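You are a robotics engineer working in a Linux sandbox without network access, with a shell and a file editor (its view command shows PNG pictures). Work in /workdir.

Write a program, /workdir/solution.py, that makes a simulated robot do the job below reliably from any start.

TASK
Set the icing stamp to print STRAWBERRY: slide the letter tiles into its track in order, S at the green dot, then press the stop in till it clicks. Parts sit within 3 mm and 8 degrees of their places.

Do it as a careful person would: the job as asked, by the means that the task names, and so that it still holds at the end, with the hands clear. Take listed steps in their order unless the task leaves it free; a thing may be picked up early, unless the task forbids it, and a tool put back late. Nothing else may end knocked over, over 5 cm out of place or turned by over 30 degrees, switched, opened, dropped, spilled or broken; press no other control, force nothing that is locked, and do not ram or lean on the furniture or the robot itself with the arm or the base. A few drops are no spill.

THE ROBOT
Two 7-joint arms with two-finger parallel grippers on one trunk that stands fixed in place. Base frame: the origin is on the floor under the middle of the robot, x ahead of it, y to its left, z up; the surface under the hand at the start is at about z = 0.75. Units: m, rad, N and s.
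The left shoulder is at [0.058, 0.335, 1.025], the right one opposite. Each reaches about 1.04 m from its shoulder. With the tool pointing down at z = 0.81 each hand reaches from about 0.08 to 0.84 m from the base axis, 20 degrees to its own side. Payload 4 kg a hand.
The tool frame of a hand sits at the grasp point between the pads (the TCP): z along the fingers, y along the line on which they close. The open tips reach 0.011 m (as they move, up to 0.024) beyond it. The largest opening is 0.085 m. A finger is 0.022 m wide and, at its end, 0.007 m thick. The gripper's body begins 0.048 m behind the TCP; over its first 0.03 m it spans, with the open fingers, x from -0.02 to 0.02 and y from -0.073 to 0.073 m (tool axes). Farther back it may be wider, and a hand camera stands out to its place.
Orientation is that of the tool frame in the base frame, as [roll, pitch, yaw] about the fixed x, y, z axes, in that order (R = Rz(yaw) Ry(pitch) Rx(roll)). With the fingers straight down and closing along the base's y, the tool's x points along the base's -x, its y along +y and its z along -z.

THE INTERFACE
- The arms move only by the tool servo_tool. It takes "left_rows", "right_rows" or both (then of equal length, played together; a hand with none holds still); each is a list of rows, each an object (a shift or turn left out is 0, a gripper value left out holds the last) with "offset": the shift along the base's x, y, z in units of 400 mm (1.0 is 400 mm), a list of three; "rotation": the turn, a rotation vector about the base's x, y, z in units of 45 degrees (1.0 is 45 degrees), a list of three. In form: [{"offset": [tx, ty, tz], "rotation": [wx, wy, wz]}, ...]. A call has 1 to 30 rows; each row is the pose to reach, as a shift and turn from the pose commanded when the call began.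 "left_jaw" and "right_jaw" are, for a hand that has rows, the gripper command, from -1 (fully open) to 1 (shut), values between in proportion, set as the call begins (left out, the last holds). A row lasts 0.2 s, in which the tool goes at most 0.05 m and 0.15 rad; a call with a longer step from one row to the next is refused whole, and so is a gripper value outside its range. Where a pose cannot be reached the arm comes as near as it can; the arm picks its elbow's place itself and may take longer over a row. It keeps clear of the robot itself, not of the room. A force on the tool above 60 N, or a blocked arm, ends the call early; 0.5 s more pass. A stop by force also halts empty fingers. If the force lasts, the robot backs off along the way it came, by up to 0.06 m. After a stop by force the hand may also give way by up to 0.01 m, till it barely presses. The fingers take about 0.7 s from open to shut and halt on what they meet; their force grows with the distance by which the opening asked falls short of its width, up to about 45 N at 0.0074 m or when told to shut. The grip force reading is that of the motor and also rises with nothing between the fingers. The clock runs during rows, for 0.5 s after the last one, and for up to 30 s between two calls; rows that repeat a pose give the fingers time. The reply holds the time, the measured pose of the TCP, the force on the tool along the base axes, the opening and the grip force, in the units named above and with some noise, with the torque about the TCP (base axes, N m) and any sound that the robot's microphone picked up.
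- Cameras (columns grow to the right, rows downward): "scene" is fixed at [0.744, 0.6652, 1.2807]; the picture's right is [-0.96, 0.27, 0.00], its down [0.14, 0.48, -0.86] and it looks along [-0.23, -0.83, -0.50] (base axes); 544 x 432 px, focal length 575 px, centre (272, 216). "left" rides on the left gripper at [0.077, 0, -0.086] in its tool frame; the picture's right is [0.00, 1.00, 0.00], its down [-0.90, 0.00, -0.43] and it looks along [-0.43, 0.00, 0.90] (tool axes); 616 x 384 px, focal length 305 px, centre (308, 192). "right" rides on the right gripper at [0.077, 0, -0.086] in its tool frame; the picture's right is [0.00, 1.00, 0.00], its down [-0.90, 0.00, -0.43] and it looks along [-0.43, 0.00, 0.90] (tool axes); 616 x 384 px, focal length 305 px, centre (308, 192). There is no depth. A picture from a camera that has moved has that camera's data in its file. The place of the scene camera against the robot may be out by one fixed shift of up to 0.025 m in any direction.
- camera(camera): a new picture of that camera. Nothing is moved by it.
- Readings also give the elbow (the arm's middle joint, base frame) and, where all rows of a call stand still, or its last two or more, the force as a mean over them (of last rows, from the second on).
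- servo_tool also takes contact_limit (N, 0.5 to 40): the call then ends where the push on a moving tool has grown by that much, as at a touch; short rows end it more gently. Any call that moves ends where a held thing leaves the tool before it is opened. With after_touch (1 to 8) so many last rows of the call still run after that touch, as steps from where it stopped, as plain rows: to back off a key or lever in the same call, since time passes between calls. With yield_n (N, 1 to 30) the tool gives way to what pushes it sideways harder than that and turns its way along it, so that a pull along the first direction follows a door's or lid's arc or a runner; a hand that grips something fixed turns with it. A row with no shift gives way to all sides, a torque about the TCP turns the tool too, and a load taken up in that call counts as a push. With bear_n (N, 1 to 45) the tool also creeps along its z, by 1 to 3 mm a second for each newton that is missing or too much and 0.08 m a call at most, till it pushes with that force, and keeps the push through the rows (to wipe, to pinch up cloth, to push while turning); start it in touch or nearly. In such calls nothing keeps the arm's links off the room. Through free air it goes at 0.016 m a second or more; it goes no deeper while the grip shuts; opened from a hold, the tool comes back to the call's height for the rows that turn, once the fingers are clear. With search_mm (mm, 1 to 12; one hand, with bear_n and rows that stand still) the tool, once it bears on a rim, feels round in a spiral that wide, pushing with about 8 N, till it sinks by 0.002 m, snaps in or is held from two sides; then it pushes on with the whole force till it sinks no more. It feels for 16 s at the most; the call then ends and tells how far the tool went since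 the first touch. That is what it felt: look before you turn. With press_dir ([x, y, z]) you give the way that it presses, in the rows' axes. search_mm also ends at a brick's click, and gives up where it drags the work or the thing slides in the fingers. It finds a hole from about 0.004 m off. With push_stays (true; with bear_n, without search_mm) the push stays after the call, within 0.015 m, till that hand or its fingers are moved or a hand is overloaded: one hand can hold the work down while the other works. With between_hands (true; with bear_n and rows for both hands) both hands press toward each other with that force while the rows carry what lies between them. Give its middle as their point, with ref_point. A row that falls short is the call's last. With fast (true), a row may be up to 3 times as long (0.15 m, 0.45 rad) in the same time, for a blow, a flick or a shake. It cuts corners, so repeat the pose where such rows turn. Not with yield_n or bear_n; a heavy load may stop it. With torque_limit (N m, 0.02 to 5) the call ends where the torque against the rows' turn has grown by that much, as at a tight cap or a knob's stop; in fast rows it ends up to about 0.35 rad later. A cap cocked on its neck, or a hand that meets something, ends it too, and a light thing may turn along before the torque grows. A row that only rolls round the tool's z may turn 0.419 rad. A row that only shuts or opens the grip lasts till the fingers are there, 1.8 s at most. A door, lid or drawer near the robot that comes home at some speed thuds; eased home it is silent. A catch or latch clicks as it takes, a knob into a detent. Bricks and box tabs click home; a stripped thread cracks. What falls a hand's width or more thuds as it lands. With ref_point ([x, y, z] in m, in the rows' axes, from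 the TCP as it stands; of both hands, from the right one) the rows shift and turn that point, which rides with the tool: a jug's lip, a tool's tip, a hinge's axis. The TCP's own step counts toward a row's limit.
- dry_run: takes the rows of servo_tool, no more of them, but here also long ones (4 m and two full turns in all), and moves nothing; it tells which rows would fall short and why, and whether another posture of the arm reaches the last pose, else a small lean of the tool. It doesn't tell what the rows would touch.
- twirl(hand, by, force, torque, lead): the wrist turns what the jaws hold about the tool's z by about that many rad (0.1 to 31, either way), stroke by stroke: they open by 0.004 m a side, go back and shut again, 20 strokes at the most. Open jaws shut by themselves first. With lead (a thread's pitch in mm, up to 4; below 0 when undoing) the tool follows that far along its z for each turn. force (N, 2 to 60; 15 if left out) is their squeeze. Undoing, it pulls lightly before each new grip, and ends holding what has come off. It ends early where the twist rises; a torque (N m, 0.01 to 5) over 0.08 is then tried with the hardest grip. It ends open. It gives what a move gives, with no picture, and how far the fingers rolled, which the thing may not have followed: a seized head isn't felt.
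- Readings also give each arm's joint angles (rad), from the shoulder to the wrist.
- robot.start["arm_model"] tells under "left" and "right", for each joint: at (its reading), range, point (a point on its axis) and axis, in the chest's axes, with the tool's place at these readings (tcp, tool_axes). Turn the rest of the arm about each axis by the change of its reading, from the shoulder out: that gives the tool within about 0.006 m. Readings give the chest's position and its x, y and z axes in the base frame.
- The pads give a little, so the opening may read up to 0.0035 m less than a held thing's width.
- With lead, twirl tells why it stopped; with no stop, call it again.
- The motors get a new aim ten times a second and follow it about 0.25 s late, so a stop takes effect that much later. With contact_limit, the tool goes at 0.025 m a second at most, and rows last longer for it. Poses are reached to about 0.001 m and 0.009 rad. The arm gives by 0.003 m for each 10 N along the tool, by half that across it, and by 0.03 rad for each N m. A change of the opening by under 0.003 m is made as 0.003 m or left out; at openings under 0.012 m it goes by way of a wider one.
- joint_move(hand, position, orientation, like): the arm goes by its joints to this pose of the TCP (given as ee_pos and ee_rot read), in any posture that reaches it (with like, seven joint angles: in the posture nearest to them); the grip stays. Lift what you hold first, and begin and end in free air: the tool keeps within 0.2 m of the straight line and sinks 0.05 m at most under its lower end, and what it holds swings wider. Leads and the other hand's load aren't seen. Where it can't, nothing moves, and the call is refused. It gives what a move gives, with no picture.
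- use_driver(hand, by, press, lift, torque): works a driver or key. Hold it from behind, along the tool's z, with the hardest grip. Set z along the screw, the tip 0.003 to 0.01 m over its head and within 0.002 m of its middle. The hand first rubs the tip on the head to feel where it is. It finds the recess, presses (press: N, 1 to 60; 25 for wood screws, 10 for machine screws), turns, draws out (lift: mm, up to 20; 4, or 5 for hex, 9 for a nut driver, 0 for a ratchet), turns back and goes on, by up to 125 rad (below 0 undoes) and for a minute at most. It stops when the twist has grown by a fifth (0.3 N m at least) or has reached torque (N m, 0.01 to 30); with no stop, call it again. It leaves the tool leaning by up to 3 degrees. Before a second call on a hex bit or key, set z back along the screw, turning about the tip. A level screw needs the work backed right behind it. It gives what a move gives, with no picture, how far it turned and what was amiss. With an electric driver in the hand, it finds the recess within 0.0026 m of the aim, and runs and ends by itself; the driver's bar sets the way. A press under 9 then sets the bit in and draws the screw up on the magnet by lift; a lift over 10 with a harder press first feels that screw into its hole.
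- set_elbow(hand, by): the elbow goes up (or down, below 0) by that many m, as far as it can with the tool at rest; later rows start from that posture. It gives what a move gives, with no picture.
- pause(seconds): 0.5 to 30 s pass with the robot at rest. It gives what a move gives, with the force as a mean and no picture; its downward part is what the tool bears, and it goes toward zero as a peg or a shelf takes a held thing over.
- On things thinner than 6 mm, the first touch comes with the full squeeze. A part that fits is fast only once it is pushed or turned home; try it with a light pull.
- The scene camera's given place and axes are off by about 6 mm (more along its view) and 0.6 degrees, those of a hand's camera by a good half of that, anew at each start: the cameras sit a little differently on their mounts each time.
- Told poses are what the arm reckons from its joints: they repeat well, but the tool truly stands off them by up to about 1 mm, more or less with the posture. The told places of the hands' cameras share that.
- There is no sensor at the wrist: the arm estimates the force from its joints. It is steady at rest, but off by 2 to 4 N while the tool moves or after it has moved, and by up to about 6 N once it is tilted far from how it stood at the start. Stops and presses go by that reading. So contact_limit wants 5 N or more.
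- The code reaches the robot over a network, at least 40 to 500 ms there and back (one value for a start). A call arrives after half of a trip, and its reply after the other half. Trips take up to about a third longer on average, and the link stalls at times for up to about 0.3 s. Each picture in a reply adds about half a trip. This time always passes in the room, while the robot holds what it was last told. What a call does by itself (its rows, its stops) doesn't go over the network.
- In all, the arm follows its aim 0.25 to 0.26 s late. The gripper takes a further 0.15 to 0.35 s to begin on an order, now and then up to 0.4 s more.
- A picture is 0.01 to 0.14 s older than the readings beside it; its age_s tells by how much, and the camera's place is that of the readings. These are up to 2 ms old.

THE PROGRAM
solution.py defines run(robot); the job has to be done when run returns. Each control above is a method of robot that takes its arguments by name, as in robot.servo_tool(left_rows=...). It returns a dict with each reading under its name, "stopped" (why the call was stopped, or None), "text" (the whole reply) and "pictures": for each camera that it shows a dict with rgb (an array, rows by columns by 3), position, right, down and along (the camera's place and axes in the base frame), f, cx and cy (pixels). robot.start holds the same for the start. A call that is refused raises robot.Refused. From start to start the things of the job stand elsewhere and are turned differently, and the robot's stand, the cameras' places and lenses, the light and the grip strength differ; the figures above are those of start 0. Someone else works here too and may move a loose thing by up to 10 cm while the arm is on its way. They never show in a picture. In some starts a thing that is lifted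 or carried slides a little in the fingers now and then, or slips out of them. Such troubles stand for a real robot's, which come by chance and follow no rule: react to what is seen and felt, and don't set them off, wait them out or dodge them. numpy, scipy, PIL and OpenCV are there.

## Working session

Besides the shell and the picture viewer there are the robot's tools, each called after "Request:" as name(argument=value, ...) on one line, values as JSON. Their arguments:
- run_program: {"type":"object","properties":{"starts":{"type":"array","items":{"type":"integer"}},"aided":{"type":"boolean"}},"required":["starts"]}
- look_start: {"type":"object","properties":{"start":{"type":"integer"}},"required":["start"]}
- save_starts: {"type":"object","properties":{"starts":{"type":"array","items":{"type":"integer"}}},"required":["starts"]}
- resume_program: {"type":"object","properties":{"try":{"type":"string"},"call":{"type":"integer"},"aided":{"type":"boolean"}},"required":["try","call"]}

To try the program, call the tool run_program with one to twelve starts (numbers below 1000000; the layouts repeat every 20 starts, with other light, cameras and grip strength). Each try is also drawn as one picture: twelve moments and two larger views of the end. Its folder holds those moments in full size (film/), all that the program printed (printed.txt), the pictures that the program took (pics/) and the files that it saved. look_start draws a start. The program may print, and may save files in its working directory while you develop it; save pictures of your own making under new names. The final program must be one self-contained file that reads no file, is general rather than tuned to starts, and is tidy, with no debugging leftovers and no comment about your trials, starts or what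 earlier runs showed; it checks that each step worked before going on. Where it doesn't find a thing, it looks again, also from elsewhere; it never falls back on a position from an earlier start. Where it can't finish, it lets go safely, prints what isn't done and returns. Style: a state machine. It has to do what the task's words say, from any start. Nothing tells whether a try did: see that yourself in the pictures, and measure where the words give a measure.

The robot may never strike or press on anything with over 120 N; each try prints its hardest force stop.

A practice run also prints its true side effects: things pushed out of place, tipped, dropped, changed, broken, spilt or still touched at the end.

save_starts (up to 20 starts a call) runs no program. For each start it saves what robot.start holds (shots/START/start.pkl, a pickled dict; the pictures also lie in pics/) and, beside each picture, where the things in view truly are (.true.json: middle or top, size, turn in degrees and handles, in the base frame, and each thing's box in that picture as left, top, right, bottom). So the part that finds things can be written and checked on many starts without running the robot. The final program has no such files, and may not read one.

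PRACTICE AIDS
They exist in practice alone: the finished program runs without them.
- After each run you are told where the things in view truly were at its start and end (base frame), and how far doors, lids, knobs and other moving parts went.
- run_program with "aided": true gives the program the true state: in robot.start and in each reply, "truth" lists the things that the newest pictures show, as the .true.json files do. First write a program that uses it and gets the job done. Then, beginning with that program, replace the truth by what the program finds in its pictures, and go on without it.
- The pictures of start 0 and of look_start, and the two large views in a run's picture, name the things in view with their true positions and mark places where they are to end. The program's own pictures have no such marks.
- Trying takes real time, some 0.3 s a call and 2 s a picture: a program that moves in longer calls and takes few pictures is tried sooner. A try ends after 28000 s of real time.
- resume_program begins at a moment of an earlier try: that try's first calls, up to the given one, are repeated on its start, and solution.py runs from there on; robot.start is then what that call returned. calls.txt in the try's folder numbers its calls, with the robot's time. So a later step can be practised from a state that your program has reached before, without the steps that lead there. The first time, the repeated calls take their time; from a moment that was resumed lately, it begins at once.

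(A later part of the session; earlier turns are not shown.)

View /workdir/runs/033_start107/film.png

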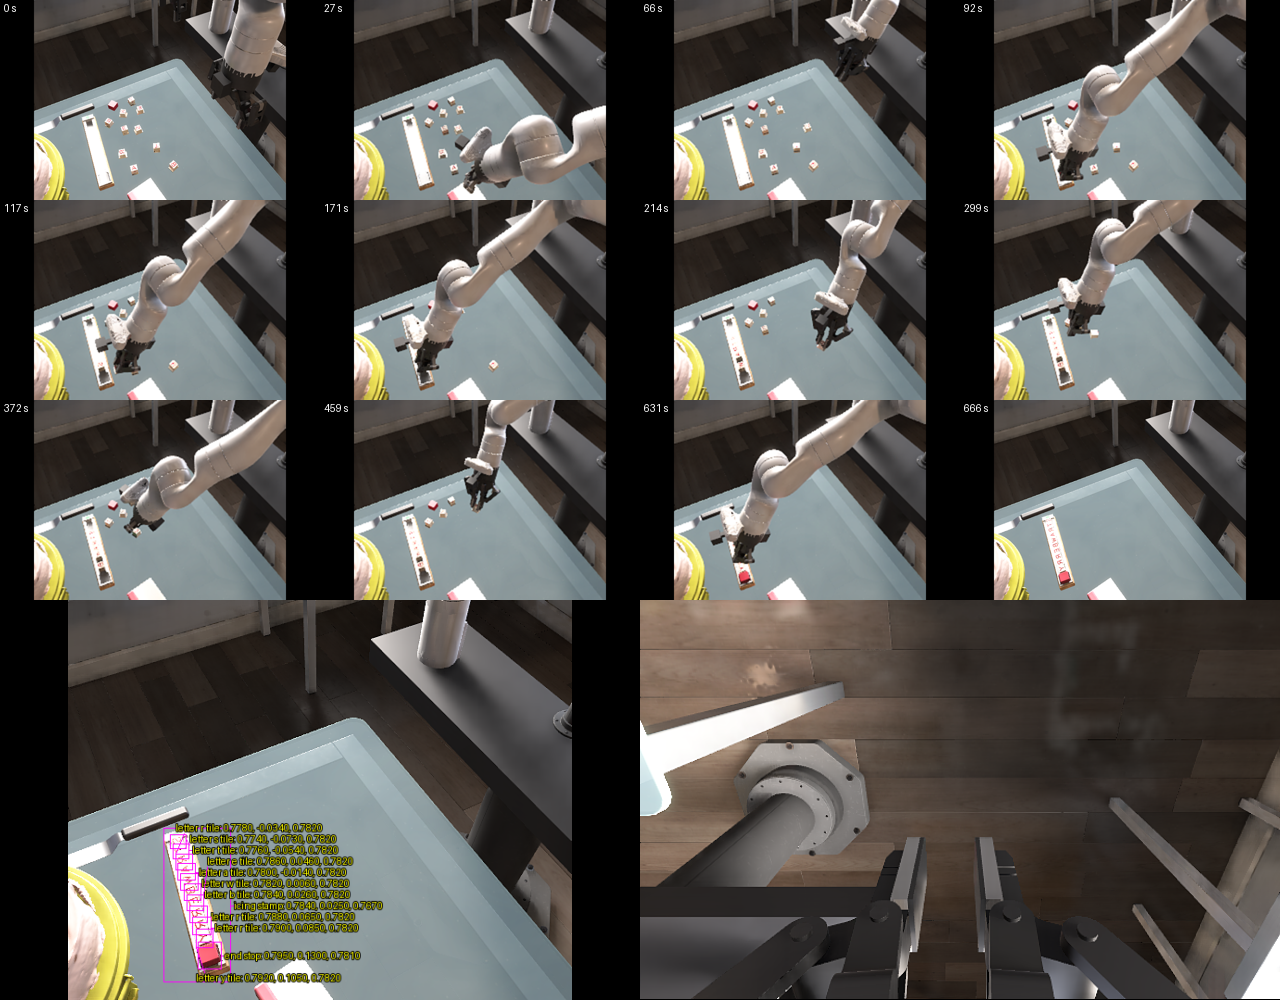

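Request:
run_program(starts=[110,111,112,113,114,115,116,117,118,119], aided=false)

```text
start 110: the program ran to its end; ended at 505 s after 327 calls; force stops 0; side effects: none; picture: runs/034_start110/film.png
truly, at the start (base frame, m): icing stamp middle [0.734, -0.029, 0.767], turned -106.0 degrees; letter s tile middle [0.546, -0.03, 0.762], turned -56.0 degrees; letter t tile middle [0.61, 0.05, 0.762], turned -153.0 degrees; letter r tile middle [0.575, -0.152, 0.762], turned -113.0 degrees; letter a tile middle [0.618, 0.095, 0.762], turned -105.0 degrees; letter w tile middle [0.483, -0.052, 0.762], turned -16.0 degrees; letter b tile middle [0.514, 0.157, 0.762], turned 30.0 degrees; letter e tile middle [0.642, -0.113, 0.762], turned -57.0 degrees; letter r tile middle [0.535, -0.076, 0.762], turned -63.0 degrees; letter r tile middle [0.633, -0.008, 0.762], turned 115.0 degrees; letter y tile middle [0.492, -0.123, 0.762], turned -113.0 degrees; end stop middle [0.488, -0.178, 0.76], turned -61.0 degrees; icing scraper middle [0.608, 0.2, 0.756], turned -82.0 degrees; front carrier clip middle [0.811, 0.11, 0.82], turned to 166.0 degrees (shut 0.0, open 168.0)
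truly, at the end (base frame, m): icing stamp middle [0.733, -0.028, 0.767], turned -106.0 degrees; letter s tile middle [0.707, -0.123, 0.782], turned -104.0 degrees; letter t tile middle [0.712, -0.104, 0.782], turned -104.0 degrees; letter r tile middle [0.75, 0.03, 0.782], turned -104.0 degrees; letter a tile middle [0.723, -0.066, 0.782], turned -104.0 degrees; letter w tile middle [0.728, -0.047, 0.782], turned -104.0 degrees; letter b tile middle [0.734, -0.027, 0.782], turned -104.0 degrees; letter e tile middle [0.739, -0.008, 0.782], turned -104.0 degrees; letter r tile middle [0.745, 0.011, 0.782], turned -104.0 degrees; letter r tile middle [0.718, -0.085, 0.782], turned -104.0 degrees; letter y tile middle [0.755, 0.049, 0.782], turned -104.0 degrees; end stop middle [0.762, 0.073, 0.781], turned -16.0 degrees
truly, parts that move: front carrier clip turns from 0 (shut) to 168 (open) degrees: 166 at the start, 166 to 166 on the way, 166 at the end
Done: the track reads STRAWBERRY from the green dot, and the stop has clicked.

start 111: the program ran to its end; ended at 474 s after 306 calls; force stops 0; side effects: none; picture: runs/034_start111/film.png
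truly, at the start (base frame, m): icing stamp middle [0.809, 0.089, 0.767], turned -95.0 degrees; letter s tile middle [0.678, 0.072, 0.762], turned -86.0 degrees; letter t tile middle [0.637, 0.129, 0.762], turned -64.0 degrees; letter r tile middle [0.693, -0.077, 0.762], turned 162.0 degrees; letter a tile middle [0.594, 0.084, 0.762], turned -96.0 degrees; letter w tile middle [0.612, 0.041, 0.762], turned -96.0 degrees; letter b tile middle [0.618, 0.175, 0.762], turned -122.0 degrees; letter e tile middle [0.681, 0.023, 0.762], turned -102.0 degrees; letter r tile middle [0.735, 0.148, 0.762], turned -97.0 degrees; letter r tile middle [0.733, 0.194, 0.762], turned -95.0 degrees; letter y tile middle [0.736, 0.071, 0.762], turned -127.0 degrees; end stop middle [0.593, -0.039, 0.76], turned 32.0 degrees; icing scraper middle [0.708, 0.3, 0.756], turned -82.0 degrees
truly, at the end (base frame, m): icing stamp middle [0.809, 0.089, 0.767], turned -95.0 degrees; letter s tile middle [0.799, -0.009, 0.782], turned -93.0 degrees; letter t tile middle [0.801, 0.011, 0.782], turned -93.0 degrees; letter r tile middle [0.814, 0.15, 0.782], turned -93.0 degrees; letter a tile middle [0.805, 0.05, 0.782], turned -93.0 degrees; letter w tile middle [0.807, 0.07, 0.782], turned -93.0 degrees; letter b tile middle [0.809, 0.09, 0.782], turned -93.0 degrees; letter e tile middle [0.811, 0.11, 0.782], turned -93.0 degrees; letter r tile middle [0.803, 0.031, 0.782], turned -93.0 degrees; letter r tile middle [0.813, 0.13, 0.782], turned -93.0 degrees; letter y tile middle [0.816, 0.169, 0.782], turned -93.0 degrees; end stop middle [0.819, 0.194, 0.781], turned 85.0 degrees
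truly, parts that move: front carrier clip turns from 0 (shut) to 168 (open) degrees: 166 at the start, 166 to 166 on the way, 166 at the end
Done: the track reads STRAWBERRY from the green dot, and the stop has clicked.

start 112: the program ran to its end; ended at 617 s after 352 calls; force stops 0; side effects: none; picture: runs/034_start112/film.png
truly, at the start (base frame, m): icing stamp middle [0.687, -0.013, 0.767], turned -89.0 degrees; letter s tile middle [0.634, -0.025, 0.762], turned -90.0 degrees; letter t tile middle [0.59, 0.023, 0.762], turned -40.0 degrees; letter r tile middle [0.611, -0.172, 0.762], turned 130.0 degrees; letter a tile middle [0.748, -0.058, 0.762], turned -102.0 degrees; letter w tile middle [0.553, -0.084, 0.762], turned 162.0 degrees; letter b tile middle [0.541, 0.051, 0.762], turned 26.0 degrees; letter e tile middle [0.616, -0.084, 0.762], turned -66.0 degrees; letter r tile middle [0.535, -0.03, 0.762], turned 94.0 degrees; letter r tile middle [0.741, 0.003, 0.762], turned -98.0 degrees; letter y tile middle [0.534, -0.195, 0.762], turned -19.0 degrees; end stop middle [0.559, -0.135, 0.76], turned 99.0 degrees; icing scraper middle [0.658, 0.2, 0.756], turned -82.0 degrees; front carrier clip middle [0.861, 0.11, 0.82], turned to 166.0 degrees (shut 0.0, open 168.0); icing spatula middle [0.859, -0.195, 0.764], turned 2.0 degrees; strawberry middle [0.691, 0.457, 0.767], turned 172.0 degrees
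truly, at the end (base frame, m): icing stamp middle [0.685, -0.013, 0.767], turned -89.0 degrees; letter s tile middle [0.688, -0.111, 0.782], turned -86.0 degrees; letter t tile middle [0.687, -0.091, 0.782], turned -86.0 degrees; letter r tile middle [0.685, 0.028, 0.782], turned -86.0 degrees; letter a tile middle [0.686, -0.052, 0.782], turned -86.0 degrees; letter w tile middle [0.686, -0.032, 0.782], turned -86.0 degrees; letter b tile middle [0.685, -0.012, 0.782], turned -86.0 degrees; letter e tile middle [0.685, 0.008, 0.782], turned -86.0 degrees; letter r tile middle [0.687, -0.072, 0.782], turned -86.0 degrees; letter r tile middle [0.684, 0.048, 0.782], turned -86.0 degrees; letter y tile middle [0.684, 0.068, 0.782], turned -86.0 degrees; end stop middle [0.683, 0.093, 0.781], turned 92.0 degrees; strawberry middle [0.66, 0.502, 0.77], turned -80.0 degrees; strawberry middle [0.691, 0.457, 0.767], turned 172.0 degrees; side plate middle [0.7, 0.5, 0.76], turned -90.0 degrees
truly, parts that move: front carrier clip turns from 0 (shut) to 168 (open) degrees: 166 at the start, 166 to 166 on the way, 166 at the end
Done: the track reads STRAWBERRY from the green dot, and the stop has clicked.

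start 113: the program ran to its end; ended at 642 s after 339 calls; force stops 0; side effects: none; picture: runs/034_start113/film.png
truly, at the start (base frame, m): icing stamp middle [0.787, 0.133, 0.767], turned -87.0 degrees; letter s tile middle [0.718, 0.026, 0.762], turned -71.0 degrees; letter t tile middle [0.582, 0.102, 0.762], turned -80.0 degrees; letter r tile middle [0.637, 0.135, 0.762], turned -87.0 degrees; letter a tile middle [0.688, 0.22, 0.762], turned -97.0 degrees; letter w tile middle [0.597, 0.052, 0.762], turned -69.0 degrees; letter b tile middle [0.587, 0.282, 0.762], turned 54.0 degrees; letter e tile middle [0.671, 0.027, 0.762], turned 86.0 degrees; letter r tile middle [0.581, 0.148, 0.762], turned -132.0 degrees; letter r tile middle [0.704, 0.171, 0.762], turned -89.0 degrees; letter y tile middle [0.644, -0.036, 0.762], turned 71.0 degrees; end stop middle [0.671, -0.091, 0.76], turned -164.0 degrees; icing scraper middle [0.708, 0.35, 0.756], turned -82.0 degrees; strawberry middle [0.71, 0.652, 0.77], turned -80.0 degrees
truly, at the end (base frame, m): icing stamp middle [0.785, 0.133, 0.767], turned -86.0 degrees; letter s tile middle [0.792, 0.035, 0.782], turned -83.0 degrees; letter t tile middle [0.79, 0.054, 0.782], turned -83.0 degrees; letter r tile middle [0.789, 0.074, 0.782], turned -83.0 degrees; letter a tile middle [0.788, 0.094, 0.782], turned -83.0 degrees; letter w tile middle [0.786, 0.114, 0.782], turned -83.0 degrees; letter b tile middle [0.785, 0.134, 0.782], turned -83.0 degrees; letter e tile middle [0.783, 0.154, 0.782], turned -83.0 degrees; letter r tile middle [0.782, 0.174, 0.782], turned -83.0 degrees; letter r tile middle [0.781, 0.194, 0.782], turned -83.0 degrees; letter y tile middle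 [0.779, 0.213, 0.782], turned -83.0 degrees; end stop middle [0.777, 0.238, 0.781], turned -86.0 degrees; icing scraper middle [0.708, 0.35, 0.756], turned -82.0 degrees
truly, parts that move: front carrier clip turns from 0 (shut) to 168 (open) degrees: 166 at the start, 166 to 166 on the way, 166 at the end
Done: the track reads STRAWBERRY from the green dot, and the stop has clicked.

start 114: the program ran to its end; ended at 610 s after 402 calls; force stops 0; side effects: none; picture: runs/034_start114/film.png
truly, at the start (base frame, m): icing stamp middle [0.724, 0.086, 0.767], turned -95.0 degrees; letter s tile middle [0.624, 0.063, 0.762], turned -92.0 degrees; letter t tile middle [0.589, 0.191, 0.762], turned -162.0 degrees; letter r tile middle [0.587, 0.007, 0.762], turned -83.0 degrees; letter a tile middle [0.657, 0.186, 0.762], turned -63.0 degrees; letter w tile middle [0.534, -0.007, 0.762], turned 11.0 degrees; letter b tile middle [0.57, 0.256, 0.762], turned -85.0 degrees; letter e tile middle [0.645, -0.018, 0.762], turned -66.0 degrees; letter r tile middle [0.575, 0.058, 0.762], turned -46.0 degrees; letter r tile middle [0.643, 0.115, 0.762], turned -94.0 degrees; letter y tile middle [0.651, -0.135, 0.762], turned 125.0 degrees; end stop middle [0.644, -0.078, 0.76], turned 14.0 degrees; icing scraper middle [0.657, 0.3, 0.756], turned -82.0 degrees; strawberry middle [0.691, 0.557, 0.767], turned 172.0 degrees; strawberry middle [0.66, 0.602, 0.77], turned -80.0 degrees; strawberry puree jug middle [0.835, 0.465, 0.8], turned -30.0 degrees
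truly, at the end (base frame, m): icing stamp middle [0.724, 0.086, 0.767], turned -95.0 degrees; letter s tile middle [0.715, -0.013, 0.782], turned -92.0 degrees; letter t tile middle [0.717, 0.007, 0.782], turned -92.0 degrees; letter r tile middle [0.728, 0.126, 0.782], turned -92.0 degrees; letter a tile middle [0.721, 0.047, 0.782], turned -92.0 degrees; letter w tile middle [0.723, 0.067, 0.782], turned -92.0 degrees; letter b tile middle [0.724, 0.087, 0.782], turned -92.0 degrees; letter e tile middle [0.726, 0.107, 0.782], turned -92.0 degrees; letter r tile middle [0.73, 0.146, 0.782], turned -92.0 degrees; letter r tile middle [0.719, 0.027, 0.782], turned -92.0 degrees; letter y tile middle [0.731, 0.166, 0.782], turned -92.0 degrees; end stop middle [0.734, 0.191, 0.781], turned -4.0 degrees; icing scraper middle [0.657, 0.3, 0.756], turned -82.0 degrees
truly, parts that move: front carrier clip turns from 0 (shut) to 168 (open) degrees: 166 at the start, 166 to 166 on the way, 166 at the end; turntable platter turns from 0 (shut) to 360 (open) degrees: 0 at the start, 0 to 0 on the way, 0 at the end
Setback with the B: it has slipped out of the fingers
Done: the track reads STRAWBERRY from the green dot, and the stop has clicked.

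start 115: the program ran to its end; ended at 676 s after 393 calls; force stops 0; side effects: none; picture: runs/034_start115/film.png
truly, at the start (base frame, m): icing stamp middle [0.721, -0.066, 0.767], turned -88.0 degrees; letter s tile middle [0.653, -0.046, 0.762], turned -78.0 degrees; letter t tile middle [0.532, -0.072, 0.762], turned -100.0 degrees; letter r tile middle [0.621, -0.233, 0.762], turned 143.0 degrees; letter a tile middle [0.594, 0.048, 0.762], turned -89.0 degrees; letter w tile middle [0.579, -0.119, 0.762], turned -76.0 degrees; letter b tile middle [0.545, 0.042, 0.762], turned 18.0 degrees; letter e tile middle [0.778, -0.104, 0.762], turned 35.0 degrees; letter r tile middle [0.578, -0.068, 0.762], turned -81.0 degrees; letter r tile middle [0.635, 0.005, 0.762], turned -5.0 degrees; letter y tile middle [0.651, -0.143, 0.762], turned 10.0 degrees; end stop middle [0.535, -0.275, 0.76], turned 110.0 degrees; icing scraper middle [0.658, 0.15, 0.756], turned -82.0 degrees; icing spatula middle [0.859, -0.245, 0.764], turned 2.0 degrees
truly, at the end (base frame, m): icing stamp middle [0.719, -0.067, 0.767], turned -87.0 degrees; letter s tile middle [0.724, -0.165, 0.782], turned -84.0 degrees; letter t tile middle [0.723, -0.145, 0.782], turned -84.0 degrees; letter r tile middle [0.716, -0.006, 0.782], turned -84.0 degrees; letter a tile middle [0.721, -0.105, 0.782], turned -84.0 degrees; letter w tile middle [0.72, -0.085, 0.782], turned -84.0 degrees; letter b tile middle [0.719, -0.065, 0.782], turned -84.0 degrees; letter e tile middle [0.718, -0.045, 0.782], turned -84.0 degrees; letter r tile middle [0.722, -0.125, 0.782], turned -84.0 degrees; letter r tile middle [0.717, -0.025, 0.782], turned -84.0 degrees; letter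 y tile middle [0.715, 0.014, 0.782], turned -84.0 degrees; end stop middle [0.714, 0.039, 0.781], turned -178.0 degrees; ramekin middle [0.65, 0.65, 0.773], turned -90.0 degrees; strawberry middle [0.66, 0.452, 0.77], turned -80.0 degrees; side plate middle [0.7, 0.45, 0.76], turned -90.0 degrees; strawberry middle [0.691, 0.407, 0.767], turned 172.0 degrees
truly, parts that move: front carrier clip turns from 0 (shut) to 168 (open) degrees: 166 at the start, 166 to 166 on the way, 166 at the end; turntable platter turns from 0 (shut) to 360 (open) degrees: 0 at the start, 0 to 0 on the way, 0 at the end
Done: the track reads STRAWBERRY from the green dot, and the stop has clicked.

start 116: the program ran to its end; ended at 698 s after 384 calls; force stops 0; side effects: none; picture: runs/034_start116/film.png
truly, at the start (base frame, m): icing stamp middle [0.718, -0.065, 0.767], turned -96.0 degrees; letter s tile middle [0.649, -0.067, 0.762], turned -90.0 degrees; letter t tile middle [0.562, 0.027, 0.762], turned -57.0 degrees; letter r tile middle [0.643, -0.211, 0.762], turned -84.0 degrees; letter a tile middle [0.627, 0.028, 0.762], turned 89.0 degrees; letter w tile middle [0.568, -0.142, 0.762], turned -91.0 degrees; letter b tile middle [0.563, 0.077, 0.762], turned 27.0 degrees; letter e tile middle [0.649, -0.122, 0.762], turned 98.0 degrees; letter r tile middle [0.584, -0.07, 0.762], turned -157.0 degrees; letter r tile middle [0.644, -0.018, 0.762], turned -102.0 degrees; letter y tile middle [0.556, -0.215, 0.762], turned -15.0 degrees; end stop middle [0.587, -0.299, 0.76], turned 59.0 degrees; icing scraper middle [0.658, 0.15, 0.756], turned -82.0 degrees; strawberry middle [0.691, 0.407, 0.767], turned 172.0 degrees; strawberry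 middle [0.66, 0.452, 0.77], turned -80.0 degrees; strawberry puree jug middle [0.835, 0.315, 0.8], turned -30.0 degrees
truly, at the end (base frame, m): icing stamp middle [0.717, -0.065, 0.767], turned -95.0 degrees; letter s tile middle [0.708, -0.163, 0.782], turned -93.0 degrees; letter t tile middle [0.71, -0.143, 0.782], turned -93.0 degrees; letter r tile middle [0.723, -0.004, 0.782], turned -93.0 degrees; letter a tile middle [0.714, -0.104, 0.782], turned -93.0 degrees; letter w tile middle [0.715, -0.084, 0.782], turned -93.0 degrees; letter b tile middle [0.717, -0.064, 0.782], turned -93.0 degrees; letter e tile middle [0.719, -0.044, 0.782], turned -93.0 degrees; letter r tile middle [0.721, -0.024, 0.782], turned -93.0 degrees; letter r tile middle [0.712, -0.123, 0.782], turned -93.0 degrees; letter y tile middle [0.725, 0.016, 0.782], turned -93.0 degrees; end stop middle [0.727, 0.04, 0.781], turned 84.0 degrees; side plate middle [0.7, 0.45, 0.76], turned -90.0 degrees
truly, parts that move: front carrier clip turns from 0 (shut) to 168 (open) degrees: 166 at the start, 166 to 166 on the way, 166 at the end
Done: the track reads STRAWBERRY from the green dot, and the stop has clicked.

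start 117: the program ran to its end; ended at 613 s after 427 calls; force stops 0; side effects: none; picture: runs/034_start117/film.png
truly, at the start (base frame, m): icing stamp middle [0.744, 0.121, 0.767], turned -89.0 degrees; letter s tile middle [0.653, 0.165, 0.762], turned -103.0 degrees; letter t tile middle [0.543, 0.163, 0.762], turned -75.0 degrees; letter r tile middle [0.543, -0.024, 0.762], turned 60.0 degrees; letter a tile middle [0.748, 0.283, 0.762], turned -90.0 degrees; letter w tile middle [0.531, 0.054, 0.762], turned -45.0 degrees; letter b tile middle [0.661, 0.231, 0.762], turned -47.0 degrees; letter e tile middle [0.673, 0.023, 0.762], turned -162.0 degrees; letter r tile middle [0.57, 0.113, 0.762], turned -116.0 degrees; letter r tile middle [0.681, 0.106, 0.762], turned -128.0 degrees; letter y tile middle [0.587, 0.06, 0.762], turned -172.0 degrees; end stop middle [0.624, -0.096, 0.76], turned -71.0 degrees; icing spatula middle [0.859, -0.045, 0.764], turned 2.0 degrees; icing scraper middle [0.658, 0.35, 0.756], turned -82.0 degrees
truly, at the end (base frame, m): icing stamp middle [0.743, 0.121, 0.767], turned -88.0 degrees; letter s tile middle [0.746, 0.023, 0.782], turned -86.0 degrees; letter t tile middle [0.745, 0.043, 0.782], turned -85.0 degrees; letter r tile middle [0.741, 0.182, 0.782], turned -85.0 degrees; letter a tile middle [0.744, 0.082, 0.782], turned -85.0 degrees; letter w tile middle [0.743, 0.102, 0.782], turned -85.0 degrees; letter b tile middle [0.743, 0.122, 0.782], turned -85.0 degrees; letter e tile middle [0.742, 0.142, 0.782], turned -85.0 degrees; letter r tile middle [0.745, 0.062, 0.782], turned -85.0 degrees; letter r tile middle [0.742, 0.162, 0.782], turned -85.0 degrees; letter y tile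 middle [0.74, 0.202, 0.782], turned -85.0 degrees; end stop middle [0.739, 0.226, 0.781], turned 2.0 degrees; icing scraper middle [0.658, 0.35, 0.756], turned -82.0 degrees
truly, parts that move: front carrier clip turns from 0 (shut) to 168 (open) degrees: 166 at the start, 166 to 166 on the way, 166 at the end
Setback with the R: it has slipped out of the fingers
Setback with the Y: it has slipped out of the fingers
Done: the track reads STRAWBERRY from the green dot, and the stop has clicked.

start 118: the program ran to its end; ended at 508 s after 321 calls; force stops 0; side effects: none; picture: runs/034_start118/film.png
truly, at the start (base frame, m): icing stamp middle [0.784, 0.038, 0.767], turned -105.0 degrees; letter s tile middle [0.692, 0.011, 0.762], turned -84.0 degrees; letter t tile middle [0.607, 0.084, 0.762], turned -64.0 degrees; letter r tile middle [0.634, -0.113, 0.762], turned 147.0 degrees; letter a tile middle [0.691, 0.14, 0.762], turned -70.0 degrees; letter w tile middle [0.53, 0.053, 0.762], turned -67.0 degrees; letter b tile middle [0.573, 0.153, 0.762], turned 156.0 degrees; letter e tile middle [0.604, -0.054, 0.762], turned -86.0 degrees; letter r tile middle [0.693, 0.073, 0.762], turned -59.0 degrees; letter r tile middle [0.681, -0.047, 0.762], turned -63.0 degrees; letter y tile middle [0.577, -0.102, 0.762], turned 138.0 degrees; end stop middle [0.602, -0.188, 0.76], turned 73.0 degrees; icing scraper middle [0.657, 0.25, 0.756], turned -82.0 degrees; strawberry middle [0.691, 0.507, 0.767], turned 172.0 degrees; front carrier clip middle [0.861, 0.16, 0.82], turned to 166.0 degrees (shut 0.0, open 168.0); strawberry middle [0.66, 0.552, 0.77], turned -80.0 degrees
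truly, at the end (base frame, m): icing stamp middle [0.784, 0.039, 0.767], turned -105.0 degrees; letter s tile middle [0.758, -0.057, 0.782], turned -102.0 degrees; letter t tile middle [0.763, -0.037, 0.782], turned -102.0 degrees; letter r tile middle [0.8, 0.097, 0.782], turned -103.0 degrees; letter a tile middle [0.774, 0.001, 0.782], turned -102.0 degrees; letter w tile middle [0.779, 0.02, 0.782], turned -102.0 degrees; letter b tile middle [0.784, 0.04, 0.782], turned -102.0 degrees; letter e tile middle [0.789, 0.059, 0.782], turned -102.0 degrees; letter r tile middle [0.795, 0.078, 0.782], turned -102.0 degrees; letter r tile middle [0.768, -0.018, 0.782], turned -102.0 degrees; letter y tile middle [0.805, 0.117, 0.782], turned -103.0 degrees; end stop middle [0.811, 0.14, 0.781], turned 75.0 degrees
truly, parts that move: front carrier clip turns from 0 (shut) to 168 (open) degrees: 166 at the start, 166 to 166 on the way, 166 at the end
Done: the track reads STRAWBERRY from the green dot, and the stop has clicked.

start 119: the program ran to its end; ended at 739 s after 477 calls; force stops 0; side effects: none; picture: runs/034_start119/film.png
truly, at the start (base frame, m): icing stamp middle [0.803, 0.136, 0.767], turned 89.0 degrees; letter s tile middle [0.691, 0.189, 0.762], turned -89.0 degrees; letter t tile middle [0.648, 0.15, 0.762], turned -100.0 degrees; letter r tile middle [0.68, -0.005, 0.762], turned -80.0 degrees; letter a tile middle [0.707, 0.241, 0.762], turned -80.0 degrees; letter w tile middle [0.582, 0.148, 0.762], turned 135.0 degrees; letter b tile middle [0.614, 0.236, 0.762], turned 69.0 degrees; letter e tile middle [0.731, 0.08, 0.762], turned -134.0 degrees; letter r tile middle [0.622, 0.085, 0.762], turned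 -167.0 degrees; letter r tile middle [0.732, 0.149, 0.762], turned -6.0 degrees; letter y tile middle [0.585, 0.011, 0.762], turned -101.0 degrees; end stop middle [0.629, 0.022, 0.76], turned -173.0 degrees; icing scraper middle [0.708, 0.35, 0.756], turned -82.0 degrees
truly, at the end (base frame, m): icing stamp middle [0.803, 0.136, 0.767], turned 89.0 degrees; letter s tile middle [0.804, 0.235, 0.782], turned 88.0 degrees; letter t tile middle [0.804, 0.215, 0.782], turned 88.0 degrees; letter r tile middle [0.802, 0.076, 0.782], turned 88.0 degrees; letter a tile middle [0.804, 0.175, 0.782], turned 88.0 degrees; letter w tile middle [0.803, 0.155, 0.782], turned 88.0 degrees; letter b tile middle [0.803, 0.135, 0.782], turned 88.0 degrees; letter e tile middle [0.803, 0.116, 0.782], turned 88.0 degrees; letter r tile middle [0.803, 0.096, 0.782], turned 88.0 degrees; letter r tile middle [0.804, 0.195, 0.782], turned 88.0 degrees; letter y tile middle [0.802, 0.056, 0.782], turned 88.0 degrees; end stop middle [0.802, 0.031, 0.781], turned 179.0 degrees; strawberry middle [0.71, 0.652, 0.77], turned -80.0 degrees; strawberry middle [0.741, 0.607, 0.767], turned 172.0 degrees; side plate middle [0.75, 0.65, 0.76], turned -90.0 degrees; strawberry middle [0.786, 0.632, 0.772], turned 70.0 degrees
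truly, parts that move: front carrier clip turns from 0 (shut) to 168 (open) degrees: 166 at the start, 166 to 166 on the way, 166 at the end
Setback with the E: it has slipped out of the fingers
Setback with the Y: it has slipped out of the fingers
Done: the track reads STRAWBERRY from the green dot, and the stop has clicked.
```

```bash
cd /workdir; python3 - <<'E'
import numpy as np
# stamp (x, y, yaw); tiles S T R A W B E R R Y in mm; tile yaws (least, most); stop
D={
110:((733,-28,-106),[(707,-123),(712,-104),(718,-85),(723,-66),(728,-47),(734,-27),(739,-8),(745,11),(750,30),(755,49)],(-104,-104),(762,73,-16)),
111:((809,89,-95),[(799,-9),(801,11),(803,31),(805,50),(807,70),(809,90),(811,110),(813,130),(814,150),(816,169)],(-93,-93),(819,194,85)),
112:((685,-13,-89),[(688,-111),(687,-91),(687,-72),(686,-52),(686,-32),(685,-12),(685,8),(685,28),(684,48),(684,68)],(-86,-86),(683,93,92)),
113:((785,133,-86),[(792,35),(790,54),(789,74),(788,94),(786,114),(785,134),(783,154),(782,174),(781,194),(779,213)],(-83,-83),(777,238,-86)),
114:((724,86,-95),[(715,-13),(717,7),(719,27),(721,47),(723,67),(724,87),(726,107),(728,126),(730,146),(731,166)],(-92,-92),(734,191,-4)),
115:((719,-67,-87),[(724,-165),(723,-145),(722,-125),(721,-105),(720,-85),(719,-65),(718,-45),(717,-25),(716,-6),(715,14)],(-84,-84),(714,39,-178)),
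116:((717,-65,-95),[(708,-163),(710,-143),(712,-123),(714,-104),(715,-84),(717,-64),(719,-44),(721,-24),(723,-4),(725,16)],(-93,-93),(727,40,84)),
117:((743,121,-88),[(746,23),(745,43),(745,62),(744,82),(743,102),(743,122),(742,142),(742,162),(741,182),(740,202)],(-86,-85),(739,226,2)),
118:((784,39,-105),[(758,-57),(763,-37),(768,-18),(774,1),(779,20),(784,40),(789,59),(795,78),(800,97),(805,117)],(-103,-102),(811,140,75)),
119:((803,136,89),[(804,235),(804,215),(804,195),(804,175),(803,155),(803,135),(803,116),(803,96),(802,76),(802,56)],(88,88),(802,31,179))}
for s,((x,y,a),tiles,yaws,stop) in D.items():
    c,n=np.cos(np.radians(a)),np.sin(np.radians(a)); R=np.array([[c,-n],[n,c]])
    loc=(np.array(tiles)-(x,y))@R; want=np.c_[98.5-20*np.arange(10),np.zeros(10)]
    st=(np.array(stop[:2])-(x,y))@R-(-106,0)
    print(s,'tiles max %.1f mm, %d deg; stop %.1f mm, %d deg'%(np.linalg.norm(loc-want,axis=1).max(),max(abs(t-a) for t in yaws),np.linalg.norm(st),abs((stop[2]-a+45)%90-45)))
E
cmp solution.py runs/034_start119/solution.py && cmp solution.py runs/033_start100/solution.py && echo same; grep -n -i "debug\|truth\|pickle\|open(\|trial run\|layout" solution.py; grep -h -c "slipped" runs/03[34]_start*/printed.txt | tr '\n' ' '
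```

```text
110 tiles max 1.4 mm, 2 deg; stop 0.9 mm, 0 deg
111 tiles max 1.4 mm, 2 deg; stop 1.0 mm, 0 deg
112 tiles max 1.4 mm, 3 deg; stop 0.2 mm, 1 deg
113 tiles max 1.3 mm, 3 deg; stop 1.0 mm, 0 deg
114 tiles max 1.4 mm, 3 deg; stop 1.0 mm, 1 deg
115 tiles max 0.6 mm, 3 deg; stop 0.6 mm, 1 deg
116 tiles max 0.9 mm, 2 deg; stop 1.0 mm, 1 deg
117 tiles max 0.9 mm, 3 deg; stop 1.0 mm, 0 deg
118 tiles max 1.4 mm, 3 deg; stop 1.5 mm, 0 deg
119 tiles max 1.7 mm, 1 deg; stop 1.3 mm, 0 deg
same
0 0 2 1 0 0 0 2 0 0 0 0 0 0 1 0 0 2 0 2 
```

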